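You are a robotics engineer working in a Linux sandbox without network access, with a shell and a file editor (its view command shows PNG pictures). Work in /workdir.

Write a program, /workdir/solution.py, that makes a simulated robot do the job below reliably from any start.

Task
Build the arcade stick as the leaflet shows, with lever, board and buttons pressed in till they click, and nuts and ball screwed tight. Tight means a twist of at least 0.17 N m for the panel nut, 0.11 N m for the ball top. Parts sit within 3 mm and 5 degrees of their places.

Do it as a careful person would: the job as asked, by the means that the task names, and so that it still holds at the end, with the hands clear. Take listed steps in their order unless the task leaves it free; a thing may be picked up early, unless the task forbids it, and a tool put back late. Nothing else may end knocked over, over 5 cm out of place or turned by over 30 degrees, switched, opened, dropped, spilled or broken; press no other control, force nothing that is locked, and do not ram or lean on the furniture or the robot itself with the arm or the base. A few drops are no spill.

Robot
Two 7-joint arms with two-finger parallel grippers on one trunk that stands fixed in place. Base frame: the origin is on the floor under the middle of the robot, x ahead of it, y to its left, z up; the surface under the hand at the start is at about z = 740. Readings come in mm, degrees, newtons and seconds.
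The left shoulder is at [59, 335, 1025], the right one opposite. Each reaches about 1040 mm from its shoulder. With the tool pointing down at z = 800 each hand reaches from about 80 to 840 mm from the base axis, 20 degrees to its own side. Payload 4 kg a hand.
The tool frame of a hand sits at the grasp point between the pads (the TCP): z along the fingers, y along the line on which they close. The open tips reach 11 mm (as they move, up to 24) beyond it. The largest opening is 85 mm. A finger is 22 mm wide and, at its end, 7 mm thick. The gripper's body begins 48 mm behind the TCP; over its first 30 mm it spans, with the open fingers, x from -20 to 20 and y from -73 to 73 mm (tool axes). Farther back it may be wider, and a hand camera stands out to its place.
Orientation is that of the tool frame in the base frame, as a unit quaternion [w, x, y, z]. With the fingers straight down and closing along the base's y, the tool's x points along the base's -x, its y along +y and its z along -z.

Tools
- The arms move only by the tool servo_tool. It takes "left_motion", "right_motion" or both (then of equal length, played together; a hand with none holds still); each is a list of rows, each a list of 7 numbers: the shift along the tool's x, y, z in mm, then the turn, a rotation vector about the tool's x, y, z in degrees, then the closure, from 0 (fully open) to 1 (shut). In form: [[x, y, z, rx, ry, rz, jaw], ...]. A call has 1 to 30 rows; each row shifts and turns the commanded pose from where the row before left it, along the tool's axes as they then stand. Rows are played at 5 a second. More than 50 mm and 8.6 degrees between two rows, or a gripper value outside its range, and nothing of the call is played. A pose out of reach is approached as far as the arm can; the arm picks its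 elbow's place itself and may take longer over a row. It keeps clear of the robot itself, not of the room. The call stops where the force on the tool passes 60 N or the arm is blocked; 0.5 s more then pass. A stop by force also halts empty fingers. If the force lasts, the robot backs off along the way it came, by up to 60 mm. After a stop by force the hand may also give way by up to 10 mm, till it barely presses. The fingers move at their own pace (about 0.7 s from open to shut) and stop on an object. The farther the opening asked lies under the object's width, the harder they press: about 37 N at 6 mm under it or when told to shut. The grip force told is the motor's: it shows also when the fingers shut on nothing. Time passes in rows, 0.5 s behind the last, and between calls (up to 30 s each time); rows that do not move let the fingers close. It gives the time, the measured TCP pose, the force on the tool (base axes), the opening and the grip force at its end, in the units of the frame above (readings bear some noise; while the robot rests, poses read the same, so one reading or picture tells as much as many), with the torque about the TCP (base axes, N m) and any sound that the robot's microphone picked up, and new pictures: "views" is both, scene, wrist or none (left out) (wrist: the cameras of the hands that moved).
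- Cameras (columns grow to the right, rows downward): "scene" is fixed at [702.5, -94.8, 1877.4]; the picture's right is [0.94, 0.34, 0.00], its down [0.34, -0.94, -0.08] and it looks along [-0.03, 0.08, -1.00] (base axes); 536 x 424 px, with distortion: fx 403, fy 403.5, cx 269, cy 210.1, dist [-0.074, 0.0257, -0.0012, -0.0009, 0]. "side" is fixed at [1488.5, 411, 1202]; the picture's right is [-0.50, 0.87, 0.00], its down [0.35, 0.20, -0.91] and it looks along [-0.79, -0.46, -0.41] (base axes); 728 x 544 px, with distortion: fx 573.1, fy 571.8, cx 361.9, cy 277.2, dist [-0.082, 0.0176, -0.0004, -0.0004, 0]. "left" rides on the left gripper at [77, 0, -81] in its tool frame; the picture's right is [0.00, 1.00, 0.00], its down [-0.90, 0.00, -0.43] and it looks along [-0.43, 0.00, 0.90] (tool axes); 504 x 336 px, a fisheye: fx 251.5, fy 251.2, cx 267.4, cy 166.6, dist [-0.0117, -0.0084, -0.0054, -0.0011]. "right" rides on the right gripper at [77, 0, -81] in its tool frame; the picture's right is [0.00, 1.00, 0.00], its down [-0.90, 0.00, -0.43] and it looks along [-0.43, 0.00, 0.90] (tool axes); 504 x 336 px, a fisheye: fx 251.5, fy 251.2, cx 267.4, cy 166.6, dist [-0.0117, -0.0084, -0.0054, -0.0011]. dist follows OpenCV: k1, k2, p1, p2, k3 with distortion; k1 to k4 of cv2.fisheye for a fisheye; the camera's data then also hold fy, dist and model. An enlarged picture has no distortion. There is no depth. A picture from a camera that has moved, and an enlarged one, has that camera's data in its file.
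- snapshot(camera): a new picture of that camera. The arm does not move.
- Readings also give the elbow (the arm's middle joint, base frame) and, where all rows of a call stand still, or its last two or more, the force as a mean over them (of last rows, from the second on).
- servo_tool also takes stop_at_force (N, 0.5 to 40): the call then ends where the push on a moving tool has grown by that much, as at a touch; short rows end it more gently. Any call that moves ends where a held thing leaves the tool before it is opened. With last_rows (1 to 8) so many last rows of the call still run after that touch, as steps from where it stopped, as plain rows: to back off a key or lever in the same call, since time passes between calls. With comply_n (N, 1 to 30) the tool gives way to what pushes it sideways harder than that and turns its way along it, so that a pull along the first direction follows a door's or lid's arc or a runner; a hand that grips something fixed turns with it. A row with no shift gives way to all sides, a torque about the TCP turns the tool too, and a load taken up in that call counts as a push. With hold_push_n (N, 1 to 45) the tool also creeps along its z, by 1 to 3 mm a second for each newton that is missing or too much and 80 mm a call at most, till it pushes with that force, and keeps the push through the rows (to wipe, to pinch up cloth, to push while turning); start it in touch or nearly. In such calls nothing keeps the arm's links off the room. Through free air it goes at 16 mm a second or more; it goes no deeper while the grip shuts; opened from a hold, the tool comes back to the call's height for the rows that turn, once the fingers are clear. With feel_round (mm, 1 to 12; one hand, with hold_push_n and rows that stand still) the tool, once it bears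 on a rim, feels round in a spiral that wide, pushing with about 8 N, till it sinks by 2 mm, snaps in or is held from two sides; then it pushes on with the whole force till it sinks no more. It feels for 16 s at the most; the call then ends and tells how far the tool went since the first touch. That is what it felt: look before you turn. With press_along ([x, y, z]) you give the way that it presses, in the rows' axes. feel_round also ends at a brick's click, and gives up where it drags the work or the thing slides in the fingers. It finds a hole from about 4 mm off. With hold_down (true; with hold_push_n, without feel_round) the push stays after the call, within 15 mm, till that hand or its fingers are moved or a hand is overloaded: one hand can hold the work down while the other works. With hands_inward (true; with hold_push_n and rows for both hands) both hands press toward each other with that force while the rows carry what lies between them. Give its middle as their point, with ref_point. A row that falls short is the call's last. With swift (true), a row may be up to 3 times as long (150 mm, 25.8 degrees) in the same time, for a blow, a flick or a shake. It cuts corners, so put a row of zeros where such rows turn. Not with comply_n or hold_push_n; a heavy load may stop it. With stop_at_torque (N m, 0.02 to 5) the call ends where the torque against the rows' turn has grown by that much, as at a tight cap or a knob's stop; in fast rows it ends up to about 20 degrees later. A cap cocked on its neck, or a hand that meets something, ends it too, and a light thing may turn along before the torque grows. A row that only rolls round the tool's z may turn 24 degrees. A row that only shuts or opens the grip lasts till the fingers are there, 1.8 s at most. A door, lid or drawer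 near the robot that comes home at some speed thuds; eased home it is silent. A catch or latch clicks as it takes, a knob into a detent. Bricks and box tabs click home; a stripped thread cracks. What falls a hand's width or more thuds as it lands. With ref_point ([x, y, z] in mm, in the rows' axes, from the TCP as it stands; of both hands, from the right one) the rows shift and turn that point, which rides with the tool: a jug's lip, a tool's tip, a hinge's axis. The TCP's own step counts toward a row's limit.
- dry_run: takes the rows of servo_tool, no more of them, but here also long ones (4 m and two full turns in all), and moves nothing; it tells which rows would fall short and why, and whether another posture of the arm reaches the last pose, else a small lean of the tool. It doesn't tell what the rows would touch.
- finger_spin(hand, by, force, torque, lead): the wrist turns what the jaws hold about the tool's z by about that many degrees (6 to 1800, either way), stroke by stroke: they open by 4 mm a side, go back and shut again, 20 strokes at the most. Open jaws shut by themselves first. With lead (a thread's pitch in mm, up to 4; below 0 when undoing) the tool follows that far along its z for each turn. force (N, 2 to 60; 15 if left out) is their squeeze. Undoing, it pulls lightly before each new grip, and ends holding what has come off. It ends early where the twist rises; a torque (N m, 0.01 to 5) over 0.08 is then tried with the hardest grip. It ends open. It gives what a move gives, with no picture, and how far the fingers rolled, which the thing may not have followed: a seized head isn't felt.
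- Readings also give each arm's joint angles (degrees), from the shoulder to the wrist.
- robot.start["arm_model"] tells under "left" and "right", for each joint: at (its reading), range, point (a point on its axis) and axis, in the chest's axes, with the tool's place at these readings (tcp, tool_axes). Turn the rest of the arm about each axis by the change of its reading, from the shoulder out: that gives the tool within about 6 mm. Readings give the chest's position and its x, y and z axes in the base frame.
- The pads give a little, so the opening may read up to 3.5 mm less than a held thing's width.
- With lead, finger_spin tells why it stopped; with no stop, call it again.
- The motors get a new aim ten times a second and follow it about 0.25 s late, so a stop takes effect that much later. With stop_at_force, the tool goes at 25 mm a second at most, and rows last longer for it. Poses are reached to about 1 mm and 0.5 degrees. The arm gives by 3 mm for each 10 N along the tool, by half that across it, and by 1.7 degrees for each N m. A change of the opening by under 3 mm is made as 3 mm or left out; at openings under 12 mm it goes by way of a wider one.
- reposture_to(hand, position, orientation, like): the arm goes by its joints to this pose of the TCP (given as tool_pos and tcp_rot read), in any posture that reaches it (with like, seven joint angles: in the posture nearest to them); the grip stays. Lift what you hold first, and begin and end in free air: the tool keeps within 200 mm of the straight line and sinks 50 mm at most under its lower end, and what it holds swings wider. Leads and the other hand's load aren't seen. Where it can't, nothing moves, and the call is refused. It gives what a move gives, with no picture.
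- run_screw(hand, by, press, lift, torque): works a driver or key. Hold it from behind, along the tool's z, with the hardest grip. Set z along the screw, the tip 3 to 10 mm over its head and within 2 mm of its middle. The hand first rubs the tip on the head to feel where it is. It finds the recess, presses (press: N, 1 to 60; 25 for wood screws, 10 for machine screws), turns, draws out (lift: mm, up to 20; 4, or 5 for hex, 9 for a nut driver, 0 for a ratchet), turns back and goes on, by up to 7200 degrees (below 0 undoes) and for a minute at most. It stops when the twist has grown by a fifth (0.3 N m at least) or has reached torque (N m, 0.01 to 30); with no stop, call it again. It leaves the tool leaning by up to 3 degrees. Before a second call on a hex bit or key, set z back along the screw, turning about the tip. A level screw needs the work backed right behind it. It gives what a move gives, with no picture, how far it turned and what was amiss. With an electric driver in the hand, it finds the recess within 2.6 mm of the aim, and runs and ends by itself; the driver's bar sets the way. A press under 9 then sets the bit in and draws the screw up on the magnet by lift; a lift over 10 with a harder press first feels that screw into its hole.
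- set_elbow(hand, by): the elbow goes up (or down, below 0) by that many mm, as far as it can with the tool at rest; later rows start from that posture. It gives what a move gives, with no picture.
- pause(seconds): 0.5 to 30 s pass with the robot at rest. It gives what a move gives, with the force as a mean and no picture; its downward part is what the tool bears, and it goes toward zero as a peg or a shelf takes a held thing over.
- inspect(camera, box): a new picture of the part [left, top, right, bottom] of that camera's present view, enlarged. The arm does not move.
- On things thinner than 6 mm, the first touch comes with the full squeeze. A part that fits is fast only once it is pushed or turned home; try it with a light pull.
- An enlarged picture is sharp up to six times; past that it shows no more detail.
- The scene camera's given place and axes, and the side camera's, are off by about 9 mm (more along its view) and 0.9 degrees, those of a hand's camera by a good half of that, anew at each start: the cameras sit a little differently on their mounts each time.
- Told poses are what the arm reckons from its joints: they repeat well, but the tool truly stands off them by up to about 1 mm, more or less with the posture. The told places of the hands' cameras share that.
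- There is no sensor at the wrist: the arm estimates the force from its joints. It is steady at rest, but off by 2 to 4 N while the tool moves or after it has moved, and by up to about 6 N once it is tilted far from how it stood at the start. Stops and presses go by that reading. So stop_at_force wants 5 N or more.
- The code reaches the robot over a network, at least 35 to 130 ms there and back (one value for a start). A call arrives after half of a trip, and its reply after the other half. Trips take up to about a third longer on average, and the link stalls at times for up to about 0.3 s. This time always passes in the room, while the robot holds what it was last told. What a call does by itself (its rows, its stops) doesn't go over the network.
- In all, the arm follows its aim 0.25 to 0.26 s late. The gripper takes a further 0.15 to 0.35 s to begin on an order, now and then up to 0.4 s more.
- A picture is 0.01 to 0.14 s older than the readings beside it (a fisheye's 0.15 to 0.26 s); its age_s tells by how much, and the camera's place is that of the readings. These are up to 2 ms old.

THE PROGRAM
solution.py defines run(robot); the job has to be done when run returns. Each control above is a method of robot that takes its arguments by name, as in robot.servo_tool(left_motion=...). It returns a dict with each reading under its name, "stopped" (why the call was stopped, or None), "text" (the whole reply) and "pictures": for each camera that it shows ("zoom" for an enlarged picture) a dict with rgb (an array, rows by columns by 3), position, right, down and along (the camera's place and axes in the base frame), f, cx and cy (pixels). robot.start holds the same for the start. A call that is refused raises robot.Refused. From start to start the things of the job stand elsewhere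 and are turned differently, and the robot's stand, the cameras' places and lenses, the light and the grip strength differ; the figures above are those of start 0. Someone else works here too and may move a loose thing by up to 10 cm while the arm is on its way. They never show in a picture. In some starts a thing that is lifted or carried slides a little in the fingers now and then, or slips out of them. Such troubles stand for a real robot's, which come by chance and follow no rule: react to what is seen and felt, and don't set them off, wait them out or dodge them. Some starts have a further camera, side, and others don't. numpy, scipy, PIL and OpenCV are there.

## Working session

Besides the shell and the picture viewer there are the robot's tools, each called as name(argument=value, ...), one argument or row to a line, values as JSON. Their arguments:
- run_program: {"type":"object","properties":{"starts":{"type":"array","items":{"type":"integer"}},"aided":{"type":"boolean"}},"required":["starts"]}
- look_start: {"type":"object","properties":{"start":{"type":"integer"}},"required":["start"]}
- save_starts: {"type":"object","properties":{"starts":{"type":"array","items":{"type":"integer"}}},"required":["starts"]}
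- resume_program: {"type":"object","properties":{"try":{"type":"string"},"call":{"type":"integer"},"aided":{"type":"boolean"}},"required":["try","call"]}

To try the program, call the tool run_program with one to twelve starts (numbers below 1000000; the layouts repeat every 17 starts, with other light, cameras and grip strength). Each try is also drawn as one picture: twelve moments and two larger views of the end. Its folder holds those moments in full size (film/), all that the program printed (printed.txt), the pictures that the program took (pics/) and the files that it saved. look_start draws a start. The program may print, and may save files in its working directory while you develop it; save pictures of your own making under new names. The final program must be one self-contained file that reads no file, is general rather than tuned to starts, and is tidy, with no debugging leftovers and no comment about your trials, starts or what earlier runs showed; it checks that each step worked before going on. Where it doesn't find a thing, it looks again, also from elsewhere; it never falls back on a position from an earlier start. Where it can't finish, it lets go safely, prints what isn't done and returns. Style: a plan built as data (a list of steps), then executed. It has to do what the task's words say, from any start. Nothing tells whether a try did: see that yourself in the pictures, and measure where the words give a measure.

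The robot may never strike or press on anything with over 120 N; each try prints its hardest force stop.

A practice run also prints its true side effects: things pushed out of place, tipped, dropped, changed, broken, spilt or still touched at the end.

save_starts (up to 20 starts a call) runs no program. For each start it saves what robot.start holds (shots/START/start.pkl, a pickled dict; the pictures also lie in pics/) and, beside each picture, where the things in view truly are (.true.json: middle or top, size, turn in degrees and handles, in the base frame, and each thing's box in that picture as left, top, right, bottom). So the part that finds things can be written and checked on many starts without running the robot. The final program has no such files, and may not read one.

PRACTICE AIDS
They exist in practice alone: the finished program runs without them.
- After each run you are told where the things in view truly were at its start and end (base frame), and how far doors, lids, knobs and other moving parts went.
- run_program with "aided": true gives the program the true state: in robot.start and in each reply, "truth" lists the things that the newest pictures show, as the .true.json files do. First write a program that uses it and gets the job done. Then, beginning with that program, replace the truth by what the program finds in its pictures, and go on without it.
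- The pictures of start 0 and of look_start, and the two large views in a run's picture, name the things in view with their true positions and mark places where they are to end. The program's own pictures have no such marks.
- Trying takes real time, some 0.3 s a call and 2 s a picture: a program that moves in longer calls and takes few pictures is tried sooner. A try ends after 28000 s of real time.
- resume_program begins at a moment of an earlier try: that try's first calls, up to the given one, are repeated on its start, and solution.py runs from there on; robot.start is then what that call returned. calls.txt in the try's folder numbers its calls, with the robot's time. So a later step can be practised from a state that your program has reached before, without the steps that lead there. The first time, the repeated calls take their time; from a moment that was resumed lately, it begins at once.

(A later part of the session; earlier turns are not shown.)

```bash
cd /workdir; cat tmp/ed.py; cat tmp/rf.py; cat tmp/t3.py
```

```text
ctx3: src/h_bench.py (calibration, locate, check_load), src/i_carry.py (holds, stage, slide). ./lg RUN PATTERN = compact log. dev1: trace(), check(b,name), resume(robot,pkl,cls), fake_bench(s,cls), plot(b)
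Arm follows COMMANDED pose within ~0.4 mm (stiction noise), corrections from measured pose overshoot -> track commanded pose.
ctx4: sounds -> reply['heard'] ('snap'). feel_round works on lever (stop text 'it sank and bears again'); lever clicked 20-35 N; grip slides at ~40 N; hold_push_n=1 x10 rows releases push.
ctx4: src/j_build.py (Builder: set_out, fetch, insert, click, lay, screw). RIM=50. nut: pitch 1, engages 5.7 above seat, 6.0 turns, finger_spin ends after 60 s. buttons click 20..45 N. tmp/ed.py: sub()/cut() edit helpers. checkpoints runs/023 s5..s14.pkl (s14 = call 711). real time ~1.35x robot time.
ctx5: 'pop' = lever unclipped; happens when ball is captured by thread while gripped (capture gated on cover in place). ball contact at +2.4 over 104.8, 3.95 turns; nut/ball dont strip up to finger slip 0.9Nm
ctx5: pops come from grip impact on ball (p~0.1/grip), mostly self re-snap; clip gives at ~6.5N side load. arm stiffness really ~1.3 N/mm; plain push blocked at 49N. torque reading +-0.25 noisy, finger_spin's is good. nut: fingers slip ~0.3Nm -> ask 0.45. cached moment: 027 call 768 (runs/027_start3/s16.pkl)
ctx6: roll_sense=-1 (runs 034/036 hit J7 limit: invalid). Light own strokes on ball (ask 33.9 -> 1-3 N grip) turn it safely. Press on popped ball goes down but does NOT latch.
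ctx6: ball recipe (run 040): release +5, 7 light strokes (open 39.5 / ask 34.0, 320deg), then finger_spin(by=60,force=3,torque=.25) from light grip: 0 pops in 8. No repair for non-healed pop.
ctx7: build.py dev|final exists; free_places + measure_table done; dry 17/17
ctx8: popped lever sits on a 1.3mm spring (gives at click force), lifting 5 mm + two-finger press on ball does not latch (run 046, resume 045_start45 call 893)
ctx8: REPAIR works: undo ball (5 strokes of -320, ask 30), put it down, press shaft tip with shut fingers -> snap (run 047). ask 34.0 is barely touching (ball ~34.2); 5.3 N/mm. replay of 893 calls = 29 min
ctx9: ask 33.6 hits the 1mm->20N rule (ball reads 34.7) -> use 33.9. 34's 'unreachable button' was a false sighting in the other kit (x=1151)
ctx9: 050: 100,102 WHOLE JOB OK. light strokes pop weak clips once ball is down -> 4 strokes then centred finger_spin(55) singles (0 pops in 9, run 052). cached 050_start103 call 850
ctx10: lying lever flip check in locate
ctx10: run 054 (108-116): ok 108,109,113,114; FAIL 110 (ball not onto shaft), 111,116 (no arm can get at small button), 112 (panel on studs), 115 (cover 4x, ball pops 8x). next fresh 117
ctx11: bias fix (SHANK), taps for sleeve/cover, panel retake, reclip count done in src; cached moment 054_start115 call 1152 (tmp/x0.py setup)
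ctx11: big roll rows swing the elbow 14deg/row -> pops; ball now turned by reposture (wind_to) + finger_spin(8) probes
ctx12: run 061 (117-119) dev build; next fresh 120
ctx12: 061 (117-119) all ok; 062 (120,127,128,129,132,133) dev; unused fresh: 121-126,130,131,134+
ctx12: final build (tmp/solution_final_a.py) under test from start 121
ctx12: 063 FINAL build 121-126 all ok (122: panel+small slipped, recovered; missed grips 122,123); next 130,131,134+
ctx12: 064 FINAL_a: ok 131,134,135(lever slip recovered),136; FAIL 130 (lever slipped into case), 137 (sleeve slipped, lying at 274,58). next fresh 138
def sub(f,a,b,n=1):
    f='/workdir/src/'+[x for x in __import__('os').listdir('/workdir/src') if x.startswith(f+'_')][0]
    s=open(f).read();assert a in s,(f,a);open(f,'w').write(s.replace(a,b,n))
def cut(f,a,b,new):
    f='/workdir/src/'+[x for x in __import__('os').listdir('/workdir/src') if x.startswith(f+'_')][0]
    s=open(f).read();i=s.index(a);j=s.index(b,i) if b else len(s);open(f,'w').write(s[:i]+new+s[j:])
exec(open('/workdir/dev1.py').read())
def overview(run,n):
    return [loadpic(glob.glob(f'/workdir/runs/{run}/pics/{n+i:03d}_*.png')[0]) for i in range(10)]
def state(run,n,done):
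    """bench as at the start, then with the case as in overview n and the first fittings done"""
    s=int(run.split('start')[1])
    class R: start=pickle.load(open(f'/workdir/shots/{s%17}/start.pkl','rb'))
    b=Builder(R);b.overview=overview(run,8);b.survey()
    tt=[t for t in truth_things(s) if t.kind is BUTTON];scene=Shot(b.overview[0])
    marks=[(t,apply(min(tt,key=lambda u:np.linalg.norm(u.middle-t.middle)).pose,CAP)) for t in b.things if t.kind is BUTTON and t.pose is not None]
    seen=[(scene,i,scene.project(apply(t.pose,CAP)),None) for i,(t,_) in enumerate(marks)]
    b.scene_fix=adjust_camera(seen,np.array([p for _,p in marks]),.1,SCENE_SPREAD)[0];b.survey();b.measure_table(Shot(b.overview[0],b.scene_fix))
    b.overview=overview(run,n)
    for _,fit,*_ in FITTINGS[:done]: b.built_in(named(b,fit.part),fit.seat)
    return b
def situations():
    out=[]
    for f in sorted(glob.glob('/workdir/runs/0[56]*/log.txt')):
        run=f.split('/')[-2];cp=None;seen=set();tr=None
        for l in open(f):
            if l.startswith('## checkpoint'): cp=l.split()[2]
            if l.startswith('## TROUBLE'): tr=l[11:].strip()[:70]
            m=re.search(r'snapshot camera=scene.* pic(\d+)',l)
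            if m and cp and tr and (cp,tr) not in seen:
                seen.add((cp,tr));call=int(l.split()[0])
                sc=sorted(int(os.path.basename(p).split('_')[0]) for p in glob.glob(f'/workdir/runs/{run}/pics/*_scene.png'))[1:]
                calls=[int(x.split()[0]) for x in open(f) if 'snapshot camera=scene' in x]
                out.append((run,cp,sc[calls.index(call)],tr))
    return out
def bench(run,cp,n,tr):
    if isinstance(cp,tuple):
        done,name,case,last=cp;b=state(run,n,done);b.case.pose=flat(*case[:2],740,case[2]);t=named(b,name);t.pose=None;t.last=np.array(last,float);return b
    b=load(f'/workdir/runs/{run}/{cp}.pkl');b.overview=overview(run,n)
    for t in b.things:
        for k,v in (('vain',[]),('fumbled',[]),('visited',[]),('last',None),('measured',None)):
            if not hasattr(t,k): setattr(t,k,v)
    if any(t.seat is not None for t in b.things): t=[t for t in b.things if t.seat is not None][0];b.built_in(t,t.seat)
    return b
SIT=situations()+[('064_start130',(0,'lever',(649,263,-93),(680,280,880)),208,'lever in case'),('064_start137',(15,'sleeve',(584,157,-175),(228,108,840)),840,'sleeve lying')]
def trace(*a,**k): pass
exec(open('/workdir/tmp/rf.py').read())
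def one(sit):
    b=bench(*sit);log=[]
    for t in b.loose(): t.astray=t.solid.radius<70;t.last=t.last if t.pose is None else t.middle
    global identify
    _i=identify
    def identify(v,th,p,floor=TABLE):
        f=_i(v,th,p,floor);log.append(f);return f
    b.survey();identify=_i
    o=''.join(f' {t.name[:5]} {log[0].get(t,[0])[0]:.2f}/{log[1].get(t,[0])[0]:.2f}'+(f'@{apply(inverse(b.case.pose)@log[1][t][1],t.solid.middle)[:2].round()}' if t in log[1] else '') for t in b.loose() if t.solid.radius<70 and (t in log[1] or t not in log[0] or t.name in sit[3][-25:]))
    return f'{sit[0][-3:]} {str(sit[1])[:4]} {sit[3][-32:]:32}'+o
import multiprocessing as mp
with mp.get_context('fork').Pool(2) as p:
    for r in p.imap(one,SIT): print(r,flush=True)
```

```bash
cd /workdir && cat src/e_parts.py src/g_sight.py
```

```text
# ---------------------------------------------------------------- the kit, in mm; origins lie under the middle

TABLE = 740.0
FLOOR, RIM, DECK = 8.0, 50.0, 54.0
LEVER_AT, BOARD_AT = (-82, -24), (-70, 42)
STUDS = [(-115, 58), (115, 58)]
BUTTON_HOLES = {"red": [(-20, -57), (-20, -17)], "yellow": [(19, -44), (19, -4)],
                "green": [(58, -44), (58, -4)], "blue": [(97, -51), (97, -11)]}
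BIG_HOLES = [hole for column in BUTTON_HOLES.values() for hole in column]
SMALL_HOLES = [(19, 56), (58, 56)]
SHANK = 25.6
EASEL_LEAN = 29.7
PITCH = 1.0


class Grip(collections.namedtuple("Grip", "point closing width bite play", defaults=[14.0])):
    """The fingers close along closing (None: any way across the thing's axis), their tips bite past the point."""

    @property
    def opening(self):
        return self.width + self.play


class Kind:
    """A kind of thing.

    rests: how it can lie, as its frame over a point of the table. period: the turn after which it is the same.
    grips: the first one is for fitting it. pinches: rough grips, only for setting it elsewhere.
    """

    def __init__(self, solid, grips=(), pinches=(), period=0, lying=None, inverted=None, height=0.0, usual="upright"):
        self.solid, self.grips, self.pinches, self.period, self.usual = solid, list(grips), list(pinches), period, usual
        self.rests = {"upright": frame(p=Z * height)}
        for name, tilt in (("lying", lying), ("inverted", inverted)):
            if tilt:
                R = rot(Y * tilt)
                low = (solid.cloud @ R.T)[:, 2].min()
                self.rests[name] = frame(R, -(R @ solid.middle) * (1, 1, 0) - low * Z)


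def box(x, y, z0, z1, at=(0, 0)):
    return (at[0] - x, at[1] - y, z0), (at[0] + x, at[1] + y, z1)


def slants(point, u, v, bite):
    """Grips at a slant on the rectangle that u and v span round the point."""
    ways = [math.cos(a) * unit(u) + math.sin(a) * unit(v) for a in np.radians(range(15, 180, 15))]
    return [Grip(point, way, abs(way @ u) + abs(way @ v), bite) for way in ways]


def button(r, flange, plunger, usual):
    solid = Solid([(0, 0, r - 2, 0, 1.2), (0, 0, r, 1.3, SHANK), (0, 0, flange, SHANK, 28.3), (0, 0, plunger, 29.8, 32.6)])
    return Kind(solid, [Grip((0, 0, 27), None, 2 * flange, 4.6)], slants((0, 0, 17), 2 * flange * Y, 33 * Z, 8),
                lying=85, inverted=180, usual=usual)


BRACKETS = [box(*size, 15, 15, np.add(LEVER_AT, np.multiply(at, (i, j))))
            for i in (-1, 1) for j in (-1, 1) for size, at in (((6, 1.5), (20, 27.9)), ((1.5, 6), (27.9, 20)))]
CASE = Kind(Solid(
    [(x, y, r, FLOOR, top) for x, y in STUDS for r, top in ((6, RIM), (3, 66))]
    + [(BOARD_AT[0] + x, BOARD_AT[1], r, FLOOR, top) for x in (-24, 24) for r, top in ((5, 13.5), (2, 19))],
    [box(130, 1.5, 0, RIM, (0, y)) for y in (-83.5, 83.5)] + [box(1.5, 85, 0, RIM, (x, 0)) for x in (-128.5, 128.5)]
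    + [box(130, 85, 0, FLOOR)], patches=BRACKETS + [box(126.3, 81.6, FLOOR, FLOOR)]), period=360)
CASE_MARKS = Solid(CASE.solid.cylinders, patches=BRACKETS)
PANEL = Kind(Solid(
    boxes=[box(130, 85, 0, 4)],
    rings=[(x, y, r, 4) for holes, r in ((BIG_HOLES, 15), (SMALL_HOLES, 12), ([LEVER_AT], 8), (STUDS, 3.3))
           for x, y in holes]),
    [Grip((*np.mean(pair, 0), 4), Y, 10, 10, 21) for pair in BUTTON_HOLES.values()], period=360, height=12.0)
LEVER = Kind(
    Solid([(0, 0, 10, 32.5, 35), (0, 0, 3.9, 35, 79.5), (0, 0, 3, 79.5, 88)], [box(26, 26, 0, 30), box(26, 26, 30, 32.5)],
          patches=[box(13.2, 0, 8.7, 22.5, (0, s)) for s in (-26, 26)] + [box(0, 13.2, 8.7, 22.5, (s, 0)) for s in (-26, 26)]),
    [Grip((0, 0, 29), Y, 52, 6.5), Grip((0, 0, 18), Y, 52, 8)],
    slants((-4, 0, 16), 52 * Y, 32.5 * Z, 9) + [Grip((-17, 0, 16), Z, 32.5, 3), Grip((0, 0, 52), Y, 7.8, 7)],
    period=90, lying=90, usual="lying")
BOARD = Kind(
    Solid(boxes=[box(30, 17, 0, 1.6)] + [box(17, 4.5, 1.6, 13, (0, y)) for y in (-12.5, 12.5)],
          rings=[(x, 0, 2.4, 1.6) for x in (-24, 24)], patches=[box(5, 5, 3, 3)]),
    [Grip((0, 0, 8), Y, 34, 4.5)], slants((0, 0, 8), 34 * Y, 34 * X, 4.5), period=180)
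BUTTON, SMALL = button(14.85, 17, 12.7, "upright"), button(11.85, 14, 9.7, "lying")
NUT = Kind(Solid([(0, 0, 12.8, 0, 10)], rings=[(0, 0, 3.3, 10)]), [Grip((0, 0, 6), None, 25.6, 2.5)])
SLEEVE = Kind(Solid([(0, 0, 7, 0, 40.6)], rings=[(0, 0, 4.3, 40.6)]), [Grip((0, 0, 28), None, 14, 5)], lying=90)
COVER = Kind(Solid([(0, 0, 19, 0, 1.6), (0, 0, 9.6, 1.6, 11.4)], rings=[(0, 0, 7.2, 11.4)]), [Grip((0, 0, 7), None, 19.2, 3.5)])
BALL = Kind(Solid(sphere=17.5), [Grip((0, 0, 0), None, 35, 6)], height=15.0)
LEAFLET = Kind(Solid(boxes=[((-210, -3, 0), (210, 0, 305))]), period=360)
LEAFLET.rests["upright"] = frame(rot(X * EASEL_LEAN), Z)
EASEL_FOOT = Solid(boxes=[((-210, -180, 0), (210, -10, 12)), ((-180, -165, 0), (180, -95, 160))])


class Thing:
    """One thing of the kit.

    seat: its pose in the case, once built in. astray: it was lifted and has not been set down on the table since.
    last: where it was known to be. measured: its pose, if a hand's camera gave it.
    visited, vain: where it was set down, and looked for in vain. fumbled: tool poses that failed to hold it.
    """

    def __init__(self, name, kind, colour=None, pose=None):
        self.name, self.kind, self.colour, self.pose = name, kind, colour, pose
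        self.solid, self.seat, self.astray = kind.solid, None, False
        self.last, self.measured, self.visited, self.vain, self.fumbled = None, None, [], [], []

    @property
    def middle(self):
        return apply(self.pose, self.kind.solid.middle)

    @property
    def rest(self):
        up = self.pose[2, 2]
        return "upright" if up > 0.7 else "inverted" if up < -0.7 else "lying"

    def same_spot(self, A, B):
        return self.solid.radius < 70 and np.linalg.norm(apply(A, self.solid.middle) - apply(B, self.solid.middle)) < 12

    def nearest_twin(self, pose):
        """Of the poses that look the same as this one, that which is turned least from the thing's own."""
        twins = [pose @ flat(0, 0, 0, turn) for turn in range(0, 360, self.kind.period or 2)]
        return max(twins, key=lambda T: (T[:3, :3] * self.pose[:3, :3]).sum())

    def doubt(self):
        self.vain.append(self.middle)
        self.measured = None

    def trust(self, pose):
        """How much a sighting counts, given where the thing was looked for in vain."""
        return 0.65 ** sum(np.linalg.norm((apply(pose, self.kind.solid.middle) - P)[:2]) < 15 for P in self.vain)

    def likelihood(self, pose):
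        """The same, given also where it was last."""
        moved = 0 if self.last is None else np.linalg.norm((apply(pose, self.kind.solid.middle) - self.last)[:2])
        return 0.85 ** (moved > 15) * 0.8 ** (moved > 150) * 0.8 ** (moved > 300) * self.trust(pose)

    def bodies(self, pose=None):
        """The solids that it stands in the way with."""
        pose = self.pose if pose is None else pose
        foot = [(EASEL_FOOT, pose @ inverse(LEAFLET.rests["upright"]))] if self.kind is LEAFLET else []
        return [(self.solid, pose)] + foot


def kit():
    things = [Thing("leaflet", LEAFLET, "grey"), Thing("case", CASE, "grey"), Thing("panel", PANEL, "grey"),
              Thing("lever", LEVER, "white"), Thing("board", BOARD, "green"), Thing("sleeve", SLEEVE, "red"),
              Thing("dust cover", COVER, "black"), Thing("ball", BALL, "red")]
    for _ in range(2):
        things += [Thing("nut", NUT, "brass"), Thing("small button", SMALL, "white")]
        things += [Thing(colour + " button", BUTTON, colour) for colour in BUTTON_HOLES]
    return things


def clearance(bodies, centres, radii):
    """For each row of spheres, the least room between them and the bodies, counted up to 40 mm."""
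    P, r = centres.reshape(-1, 3), np.broadcast_to(radii, centres.shape[:-1]).ravel()
    room = np.full(len(P), 40.0)
    for solid, T in bodies:
        corners = apply(T, solid.cloud)
        low, high = corners.min(0) - 40, corners.max(0) + 40
        near = np.flatnonzero(P[:, 2] - r < high[2])
        for axis in (0, 1):
            near = near[(P[near, axis] + r[near] > low[axis]) & (P[near, axis] - r[near] < high[axis])]
        if len(near):
            room[near] = np.minimum(room[near], solid.distance(apply(inverse(T), P[near])) - r[near])
    return room.reshape(centres.shape[:-1]).min(-1)


# ---------------------------------------------------------------- finding things

SURE, CLEAR = 0.24, 0.4
PLAIN = (BUTTON, BALL, SMALL, NUT)
CAP = SHANK * Z


def colour_share(shot, thing, T):
    """How much of its silhouette has the thing's colour, and how little of what is just round it."""
    solid, tint = thing.kind.solid, tints(shot)[thing.colour]
    hull = cv2.convexHull(shot.project(apply(T, solid.cloud)).astype(np.float32))[:, 0]
    middle = shot.project(apply(T, solid.middle))
    inside = (middle + (hull - middle) * np.array([0.35, 0.55, 0.7, 0.85])[:, None, None]).reshape(-1, 2)
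    around = hull + unit(hull - middle) * 5 * shot.scale(apply(T, solid.middle))
    share = min(1.0, shot.colours(inside, tint).mean() / (0.5 if thing.kind in PLAIN else 0.25))
    return float(share * (1 - shot.colours(around, tint).mean() * (thing.colour in BUTTON_HOLES)))


def resting(kind, rest, spot, step=None):
    """The poses of a kind that rests so with its middle over a spot."""
    period = 360 if rest == "lying" else kind.period
    step = step or np.clip(600 / kind.solid.radius, 6, 20)
    lie = kind.rests[rest]
    lie = shifted(lie, -apply(lie, kind.solid.middle) * (1, 1, 0))
    return [flat(*spot, yaw) @ lie for yaw in np.linspace(0, period, max(1, math.ceil(period / step)), endpoint=False)]


def fit_resting(shot, solid, poses, reach, turns=True, tries=3):
    """The best of the poses, slid and turned on the surface that they rest on: (agreement, pose)."""
    best = 0.0, poses[0]
    for _, T in search(shot, solid, poses, reach)[:tries]:
        step = min(4.0, 200 / solid.radius)
        for near in (15.0, 4.0) if reach > 30 else (4.0,):
            options = [turned(T, Z * step * k, apply(T, solid.middle)) for k in (range(-2, 3) if turns else [0])]
            T = (search(shot, solid, options, near) or [(0, T)])[0][1]
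        T = refine(shot, solid, T, [4, 4, 0, 0, 0, 4 * turns])
        best = max(best, (agreement(shot, solid, T), T), key=lambda pair: pair[0])
    return best


def mistaken(shot, thing, score, T):
    """Whether what was taken for a button or the ball has another colour, or looks more like the other of the two."""
    if thing.kind not in (BUTTON, BALL):
        return False
    if thing.colour == "red" and score < 0.8:
        rival = BALL if thing.kind is BUTTON else BUTTON
        spot = (*apply(T, thing.solid.middle)[:2], TABLE)
        lies = [resting(rival, rest, spot) for rest in rival.rests]
        if max(fit_resting(shot, rival.solid, poses, 12, len(poses) > 1)[0] for poses in lies) > score + 0.1:
            return True
    return colour_share(shot, thing, T) < 0.3


def case_facing(shot, T):
    """The case's outline is the same after half a turn; its studs, pegs and brackets are not."""
    options = [T, T @ flat(0, 0, 0, 180)]
    return max(options, key=lambda T: sum(score for score, _ in search(shot, CASE_MARKS, [T], 4)))


def peaks(heat, spacing, count):
    spots = []
    while len(spots) < count:
        v, u = np.unravel_index(heat.argmax(), heat.shape)
        spots.append(np.array([u, v], float))
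        cv2.circle(heat, (int(u), int(v)), spacing, -1, -1)
    return spots


def round_spots(view, inner, outer, count):
    """Pixels of a top view that edges run round at about these radii."""
    dx, dy = np.meshgrid(*[np.arange(-outer, outer + 1.0)] * 2)
    r2 = np.maximum(dx * dx + dy * dy, 1)
    ring = (r2 >= inner ** 2) * (r2 <= outer ** 2) / r2 ** 1.5
    field = edge_field(view, 1.0)[1:-1, 1:-1]
    heat = sum(cv2.filter2D(field[..., k], -1, np.float32(ring * lobes), borderType=cv2.BORDER_CONSTANT)
               for k, lobes in enumerate((dx * dx - dy * dy, 2 * dx * dy)))
    return peaks(cv2.GaussianBlur(heat, (0, 0), 2.0) * (view.hidden == 0), outer + 4, count)


def sightings(view, thing, spots, floor):
    """How well the thing fits at the spots that have its colour, and at other blobs of it: (score, pose) pairs."""
    kind, tint, out = thing.kind, tints(view)[thing.colour], []
    blobs = peaks(cv2.GaussianBlur(tint, (0, 0), 6.0), 28, 10) if thing.colour in BUTTON_HOLES else []
    patch = np.dstack(np.meshgrid(*[np.linspace(-0.5, 0.5, 9) * kind.solid.radius] * 2))
    for uv in spots + [uv for uv in blobs if np.linalg.norm(uv - spots, axis=1).min() > 10]:
        if view.colours(uv + patch, tint).mean() > (0.15 if kind in PLAIN else 0.02):
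            for rest, lie in kind.rests.items():
                height = apply(lie, kind.solid.middle)[2]
                poses = resting(kind, rest, view.on_plane(uv, floor + height) - height * Z)
                score, T = fit_resting(view, kind.solid, poses, 0.65 * kind.solid.radius, len(poses) > 1)
                out.append((score * colour_share(view, thing, T) * (1 if rest == kind.usual else 0.8), T))
    return out


def large_sighting(view, thing):
    kind = thing.kind
    if kind is LEAFLET:
        poses = [flat(x, y, TABLE, yaw) @ kind.rests["upright"]
                 for x in range(450, 900, 100) for y in range(-400, 100, 100) for yaw in range(-28, 22, 7)]
        poses = [T for _, T in search(view, kind.solid, poses, 70)[:20]]
        return fit_resting(view, kind.solid, poses, 39)
    if thing.solid is not kind.solid:
        poses = [turned(thing.pose, Z * a, thing.middle) for a in range(-40, 41, 4)]
        return fit_resting(view, thing.solid, [T for _, T in search(view, thing.solid, poses, 150)[:5]], 39)
    poses = [T for _, T in search(view, kind.solid, resting(kind, "upright", (750, 50, TABLE)), 480)[:10]]
    score, T = fit_resting(view, kind.solid, poses, 39)
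    return score, case_facing(view, T) if kind is CASE else T


def identify(view, things, possible, floor=TABLE):
    """Gives each thing the best possible place in a top view that no other has more claim to: {thing: (weight, pose)}."""
    found = {}

    def claim(thing, score, T):
        P = apply(T, thing.kind.solid.middle)
        free = thing not in found and view.shows(view.project(P))
        if free and score * thing.trust(T) > SURE and (thing.kind is LEAFLET or possible(P)):
            found[thing] = score * thing.likelihood(T), T
            view.hide(silhouette(view, thing.solid, T, 3.0))

    for thing in [t for kind in (LEAFLET, PANEL, CASE) for t in things if t.kind is kind]:
        claim(thing, *large_sighting(view, thing))
    claims = []
    for kinds, inner, outer, count in (((LEVER, BOARD), 14, 32, 30), ((*PLAIN, COVER, SLEEVE), 5, 19, 42)):
        group, seen = [t for t in things if t.kind in kinds], {}
        spots = round_spots(view, inner, outer, count) if group else []
        for thing in group:
            if thing.name not in seen:
                seen[thing.name] = sightings(view, thing, spots, floor)
        claims += [(thing, score, T) for thing in group for score, T in seen[thing.name]]
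    for thing, score, T in sorted(claims, key=lambda c: -c[1] * c[0].likelihood(c[2]) * c[0].solid.radius ** 0.3):
        claim(thing, score, T)
    return found


def adjust_camera(observations, marks, looseness, spread):
    """Finds how a camera sits off its told pose, from (shot, mark's index, pixel, distance) observations of level marks.

    looseness: by how many mm the marks may be off; spread: the same for the camera, in mm and degrees.
    Gives the camera's correction, the marks, and by how much each observation misses.
    """
    if len(observations) < 3:
        raise Trouble("too few buttons show")

    def model(x):
        return frame(rot(x[3:6] * spread[3:]), x[:3] * spread[:3]), marks + looseness * x[6:].reshape(-1, 2) @ [X, Y]

    def misses(x):
        fix, P = model(x)
        for shot, *_ in observations:
            shot.pose = shot.told @ fix
        return np.array([[*(shot.project(P[i]) - uv) / (0.6 if shot.fisheye else 0.5),
                          (np.linalg.norm(P[i] - shot.eye) / far - 1) / 0.01 if far else 0] for shot, i, uv, far in observations])

    x, weights = np.zeros(6 + 2 * len(marks)), np.ones((len(observations), 1))
    for width in (12, 6, 3, 2, 2):
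        x = least_squares(lambda x: np.r_[x, (misses(x) * weights).ravel()], x, max_nfev=4).x
        miss = np.linalg.norm(misses(x), axis=1)
        weights = 1 / np.sqrt(1 + (miss[:, None] / width) ** 2)
    return *model(x), miss


def mark_sightings(shots, marks, places, reach):
    """Where the pictures show the caps of standing buttons that are expected at these places."""
    out = []
    for shot in shots:
        for i, (thing, P) in enumerate(zip(marks, places)):
            ray = unit(P - shot.eye)
            if shot.shows(shot.project(P), 20) and min(-ray[2], ray @ shot.pose[:3, 2]) > 0.7:
                solid = thing.solid
                starts = [fit_resting(shot, solid, [frame(p=P - CAP + ray * off)], reach, False, 1)[1] for off in (0, -7, 7)]
                T = max((refine(shot, solid, T, [4, 4, 4, 0, 0, 0]) for T in starts), key=lambda T: agreement(shot, solid, T))
                if agreement(shot, solid, T) * colour_share(shot, thing, T) > 0.4:
                    seen = apply(T, CAP)
                    out.append((shot, i, shot.project(seen), None if shot.fisheye else np.linalg.norm(seen - shot.eye)))
    return out
```

```bash
cd /workdir && cat src/h_bench.py
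```

```text
# ---------------------------------------------------------------- what lies where

HOVER = 70.0
WRIST_SPREAD, SCENE_SPREAD = np.array([3, 3, 5, 0.4, 0.4, 0.4]), np.array([6, 6, 10, 0.7, 0.7, 0.7])
UNSEEN = [(Solid(boxes=[((250, -650, TABLE), (1200, 300, 1010))]), np.eye(4))]


class Bench:
    """The two hands, the things on the table, and the cameras that tell where these are."""

    def __init__(self, robot):
        self.robot, readings = robot, dict(robot.start)
        self.hands = [Hand(robot, name, readings) for name in ("left", "right")]
        self.things = kit()
        self.leaflet, self.case, self.panel = self.things[:3]
        self.scene_fix, self.overview, self.table = np.eye(4), None, None
        self.leaflet_home = self.panel_taken = self.last_seat = None

    def bodies(self, *but):
        """What stands in the way."""
        if self.leaflet.pose is None:
            return UNSEEN
        but += tuple(hand.load for hand in self.hands)
        return [body for thing in self.things if thing.pose is not None and thing not in but for body in thing.bodies()]

    # getting about

    def best_way(self, hands, ways, opening, but=(), roll=0):
        return cheapest(next(hand.feasible(ways, self.bodies(*but), opening, roll), None) for hand in hands)

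    def park(self, hand):
        """Puts a hand aside, out of the other's way and of the scene camera's sight."""
        if not hand.parked:
            side = 1 if hand.name == "left" else -1
            way = next(hand.feasible([Way([tool_pose((270, side * 630, 1110), side * 55)])], [], 85))
            hand.travel(way.posture, way.poses[0], self.bodies())
            hand.parked = True

    def go(self, way):
        """Takes a way's hand to where the way begins."""
        for other in self.hands:
            if other is not way.hand:
                self.park(other)
        way.hand.travel(way.posture, way.poses[0], self.bodies())

    # the scene camera

    def photograph(self):
        for hand in self.hands:
            self.park(hand)
        whole = self.robot.snapshot(camera="scene")["pictures"]["scene"]
        size = np.array(whole["rgb"].shape[1::-1])
        tile = size // 3 + 6
        corners = [(size - tile) * ij // 2 for ij in np.ndindex(3, 3)]
        self.overview = [whole] + [self.robot.inspect(camera="scene", box=np.r_[c, c + tile].tolist())["pictures"]["zoom"]
                                   for c in corners]

    def table_view(self, floor=TABLE):
        """The last overview as seen straight down, with what is out of the arms' reach hidden."""
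        whole, *tiles = [Shot(picture, self.scene_fix) for picture in self.overview]
        view = top_view(whole, tiles, (170, -700), (1250, 620), floor)
        P = view.on_plane(np.dstack(np.meshgrid(*map(np.arange, view.size))), floor)
        reach = np.min([np.hypot(*(P - hand.arm.shoulder)[..., :2].T).T for hand in self.hands], 0)
        view.hide(((reach > 1120) | (P[..., 0] < 190)).astype(np.uint8))
        return view

    def loose(self):
        return [thing for thing in self.things if thing.seat is None and thing not in [hand.load for hand in self.hands]]

    def missing(self):
        return [thing for thing in self.loose() if thing.pose is None]

    def survey(self):
        """Finds the loose things in the last overview: on the table; those that are astray, also in or on the case.

        A pose that a hand's camera has measured is kept for as long as the overview bears it out.
        """
        for thing in self.loose():
            thing.last = thing.last if thing.pose is None or thing.astray else thing.middle
        handled = [(t.name, t.pose) for t in self.loose() if t.pose is not None and t.pose is t.measured]
        found = identify(self.table_view(), self.loose(), self.on_table)
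        for thing in self.loose():
            T = found[thing][1] if thing in found else thing.pose if thing in (self.leaflet, self.case) else None
            thing.pose = next((P for name, P in handled if name == thing.name and T is not None and thing.same_spot(P, T)), T)
            thing.measured = None if thing.pose is T else thing.pose
        strays = [thing for thing in self.loose() if thing.astray and thing.kind is not PANEL]
        if strays:
            floor = TABLE + (FLOOR if self.panel.seat is None else DECK)
            view = self.table_view(floor)
            view.hide(1 - silhouette(view, CASE.solid, self.case.pose, 15.0))
            view.hide(tracing(view, self.case.solid, self.case.pose, 2))
            for thing in self.things:
                if thing.seat is not None and thing.colour in [t.colour for t in strays]:
                    view.hide(silhouette(view, thing.solid, self.case.pose @ thing.seat))
            for thing, (weight, T) in identify(view, strays, self.on_case, floor).items():
                thing.pose = thing.pose if thing in found and found[thing][0] > weight else T
        trace("survey", [t.name for t in self.missing()], report_moves(self))

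    def look_round(self):
        """Looks for missing things with the hands' cameras, from one place after another."""
        for x, y in itertools.product((320, 560, 800), (-330, 0, 330)):
            ways = [Way([tool_pose((x, y, TABLE + height), yaw, lean)], height / 20 + lean / 12)
                    for height in (200, 340) for yaw in range(0, 360, 45) for lean in (0, 25)]
            way = self.missing() and self.best_way(self.hands, ways, 85)
            if way:
                self.go(way)
                way.hand.open_to(85)
                shot = way.hand.look()
                shot.hide(silhouette(shot, gripper(85), way.hand.pose))
                view = top_view(shot, [], (x - 300, y - 300), (x + 300, y + 300), TABLE)
                for thing in self.loose():
                    if thing.pose is not None and thing is not self.leaflet:
                        view.hide(silhouette(view, thing.solid, thing.pose, 3.0))
                for thing, (_, T) in identify(view, self.missing(), self.on_table).items():
                    thing.pose = T
                trace("look round", x, y, [t.name for t in self.missing()], shot=view, items=[(t.solid, t.pose) for t in self.loose() if t.pose is not None])

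    def take_stock(self):
        """Finds all loose things afresh; looks again, and from elsewhere, for those that don't show."""
        for _ in range(2):
            self.photograph()
            self.survey()
            if not self.missing():
                return
        self.look_round()
        for thing in self.missing():
            if thing.solid.radius > 70:
                raise Trouble(f"the {thing.name} is nowhere to be seen")

    def measure_table(self, shot):
        """Finds the stretch of table to work on: what the parts span, and on to its near and left edges where they show."""
        feet = np.vstack([apply(T, solid.cloud) for solid, T in self.bodies(self.leaflet)])[:, :2]
        span = np.array([feet.min(0), feet.max(0)])
        self.table = span.copy()
        for axis, end, out in ((0, 0, -1), (1, 1, 1)):
            P = np.full((110, 100, 3), TABLE)
            P[..., axis] = span[end, axis] + out * np.arange(-6, 324, 3)[:, None]
            P[..., 1 - axis] = np.linspace(*span[:, 1 - axis], 100)
            tone = shot.colours(shot.project(P), shot.tone)
            step = np.linalg.norm(np.median(tone[4:] - tone[:-4], axis=1), axis=1)
            if step.max() > 4:
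                self.table[end, axis] = P[max(2, np.argmax(step > 4)), 0, axis]

    def inset(self, P):
        """How far points lie within that stretch."""
        return np.minimum(P[..., :2] - self.table[0], self.table[1] - P[..., :2]).min(-1)

    def on_table(self, P):
        """Whether a part of this kit could lie there."""
        near = min(np.linalg.norm((P - hand.arm.shoulder)[:2]) for hand in self.hands) < 1050
        return near and (self.table is None or P[0] > self.table[0, 0] - 15 and self.inset(P) > -120)

    def on_case(self, P):
        return (np.abs(apply(inverse(self.case.pose), P))[:2] < (130, 85)).all()

    # the cameras' true places

    def calibrate(self, hand):
        """Finds how the hand's camera sits, by looking at standing buttons from all round. Gives where these are."""
        marks = [t for t in self.things if t.kind is BUTTON and t.pose is not None and t.rest == "upright"]
        if len(marks) < 3:
            raise Trouble("too few buttons show")
        P = np.array([apply(t.pose, CAP) for t in marks])
        crowd = np.exp(-(np.linalg.norm(P[:, None] - P, axis=2) / 150) ** 2).sum(1)
        ways = [Way([tool_pose(p + Z * height, yaw) for height in (125, 34)], 6 * (t.colour == "yellow") - 2 * crowd[i], i)
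                for i, (t, p) in enumerate(zip(marks, P)) for yaw in range(0, 360, 45)]
        way = self.best_way([hand], ways, 85, roll=125)
        if not way:
            raise Trouble(f"the {hand.name} camera gets no view of the buttons")
        self.go(way)
        hand.open_to(85)
        shots = []
        for by in (-120, 120, 120):
            hand.roll(by, self.bodies())
            shots.append(hand.look())
        hand.fix, P, _ = adjust_camera(mark_sightings(shots, marks, P, 50), P, 25.0, WRIST_SPREAD)
        for height, rolls in ((125, (0, -120, -120)), (34, (0, 120, 120))):
            hand.move(frame(hand.aim[:3, :3], P[way.note] + Z * height))
            for by in rolls:
                if by:
                    hand.roll(by, self.bodies())
                shots.append(hand.look(P[way.note], 35))
        hand.move(backed(hand.aim, 90))
        for reach in (12, 4, 3):
            seen = mark_sightings(shots, marks, P, reach)
            hand.fix, P, misses = adjust_camera(seen, P, 25.0, WRIST_SPREAD)
        count = np.bincount([i for (_, i, *_), miss in zip(seen, misses) if miss < 4], minlength=len(marks))
        trace("calibrated", hand.name, count, way.note, np.median(misses), hand.fix[:3, 3], rotvec(hand.fix))
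        if count[way.note] < 5:
            raise Trouble(f"the {hand.name} camera's views of a button don't agree")
        return [(thing, p) for thing, p, n in zip(marks, P, count) if n > 1]

    def get_bearings(self):
        """Finds all things and how the three cameras sit."""
        for hand in self.hands:
            hand.move(shifted(hand.aim, Z * max(0, 1070 - hand.pose[2, 3])), 30)
        self.photograph()
        self.survey()
        marks = [mark for hand in self.hands for mark in self.calibrate(hand)]
        scene = Shot(self.overview[0])
        seen = [(scene, i, scene.project(apply(thing.pose, CAP)), None) for i, (thing, _) in enumerate(marks)]
        self.scene_fix = adjust_camera(seen, np.array([p for _, p in marks]), 0.1, SCENE_SPREAD)[0]
        self.survey()
        if self.missing():
            self.take_stock()
        self.measure_table(Shot(self.overview[0], self.scene_fix))

    # the hands' cameras

    def locate(self, hand, thing, reach=25.0, pivot=None):
        """Measures a thing on the table from where the hand stands; it may have swung far round a pivot.

        Gives how well it showed, and its pose as seen.
        """
        solid = thing.solid
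        large = solid.radius > 70
        shot = hand.look() if large else hand.look(thing.middle, solid.radius + reach + 8)
        if large:
            turns, pivot = (range(-4, 5, 2), thing.middle) if pivot is None else (range(-30, 31, 2), pivot)
            poses = [turned(thing.pose, Z * a, pivot) for a in turns]
            starts = [fit_resting(shot, solid, [shifted(T, Z * up) for T in poses], reach, True, 4)[1] for up in (0, -4, 4)]
            score, T = best_fit(shot, solid, starts, [3, 3, 3, 0, 0, 1])
        else:
            spot = thing.middle - Z * apply(thing.kind.rests[thing.rest], solid.middle)[2]
            fits = {rest: fit_resting(shot, solid, poses, reach, len(poses) > 1, 5)
                    for rest in thing.kind.rests for poses in [resting(thing.kind, rest, spot, 7.5)]}
            score, T = fits[max(fits, key=lambda rest: fits[rest][0] + 0.1 * (rest == thing.rest))]
            if abs(T[2, 2]) > 0.7:
                T = thing.nearest_twin(T)
            elif thing.kind is LEVER:
                end_for_end = fit_resting(shot, solid, [turned(T, Z * 180, apply(T, Z * 16))], 8)
                score, T = max((score, T), end_for_end, key=lambda fit: fit[0])
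        if score < CLEAR or mistaken(shot, thing, score, T):
            trace("lost", thing.name, score, shot=shot, items=[(solid, T)])
            thing.doubt()
            raise Trouble(f"the {thing.name} is not where it was")
        trace("locate", thing.name, score, T[:3, 3] - thing.pose[:3, 3], gap(T, thing.pose)[1], shot=shot, items=[(solid, T)])
        thing.pose = thing.measured = shifted(T, Z * large * (thing.pose[2, 3] - T[2, 3]))
        return score, T

    def locate_seat(self, hand, point):
        """Measures the case, most exactly round this point of it."""
        case = self.case
        for step in (0, 25, 25):
            hand.move(backed(hand.aim, step) @ frame(p=-0.4 * step * X))
            T = self.locate(hand, case, 12)[1]
            P = apply(T, point)
            shot = hand.look(P, 50)
            T = shifted(T, (P - shot.eye) * (TABLE - T[2, 3]) / (P - shot.eye)[2])
            starts = [T] + [T for _, T in search(shot, case.solid, [T], 6)]
            score, T = best_fit(shot, case.solid, starts, [1, 1, 0, 0, 0, 0.05], pivot=P)
            trace("seat", score, apply(T, point) - P, T[:2, 3], bearing(T[:3, 0]), shot=shot, items=[(case.solid, T)])
            if score > CLEAR:
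                case.pose = T
                return
        raise Trouble("the case does not show clearly")

    def check_load(self, hand):
        """Measures how the held thing sits between the fingers. Tells whether it was seen well."""
        solid, T = hand.load.solid, hand.pose @ hand.hold
        large = solid.radius > 70
        shot = hand.look() if large else hand.look(apply(T, solid.middle), solid.radius + 14)
        shot.blockers = shot.blockers[:1]
        axes, grip = hand.pose[:3, :3], apply(T, hand.grip.point)
        tilts = [0] if solid.sphere else np.array([0, -1, 1, -2, 2]) * (3 if large else 8)
        poses = [turned(T, axes[:, 1] * a, grip) for a in tilts]
        found = search(shot, solid, poses, 8, (X, Y) if large else (axes[:, 1], axes[:, 2]))
        freedom = [3, 2, 3, 3, 4, 3] if large else [1, 0.5, 4, 0, 0, 0] if solid.sphere else [1, 0.5, 4, 1, 5, 1]
        score, seen = best_fit(shot, solid, [T] + [T for _, T in found[:2]], freedom, axes=axes, pivot=grip)
        ray = grip - shot.eye
        sunk = (apply(seen, hand.grip.point) - grip) @ axes[:, 2]
        if abs(sunk) < 2.5:
            seen = shifted(seen, -sunk * (axes[:, 2] if large else ray / (ray @ axes[:, 2])))
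        hold = inverse(hand.pose) @ seen
        trace("load", hand.load.name, score, sunk, apply(hold, hand.grip.point) - apply(hand.hold, hand.grip.point), rotvec(hold @ inverse(hand.hold)), shot=shot, items=[(solid, seen)])
        if score > CLEAR:
            hand.hold = hold
        return score > CLEAR
```

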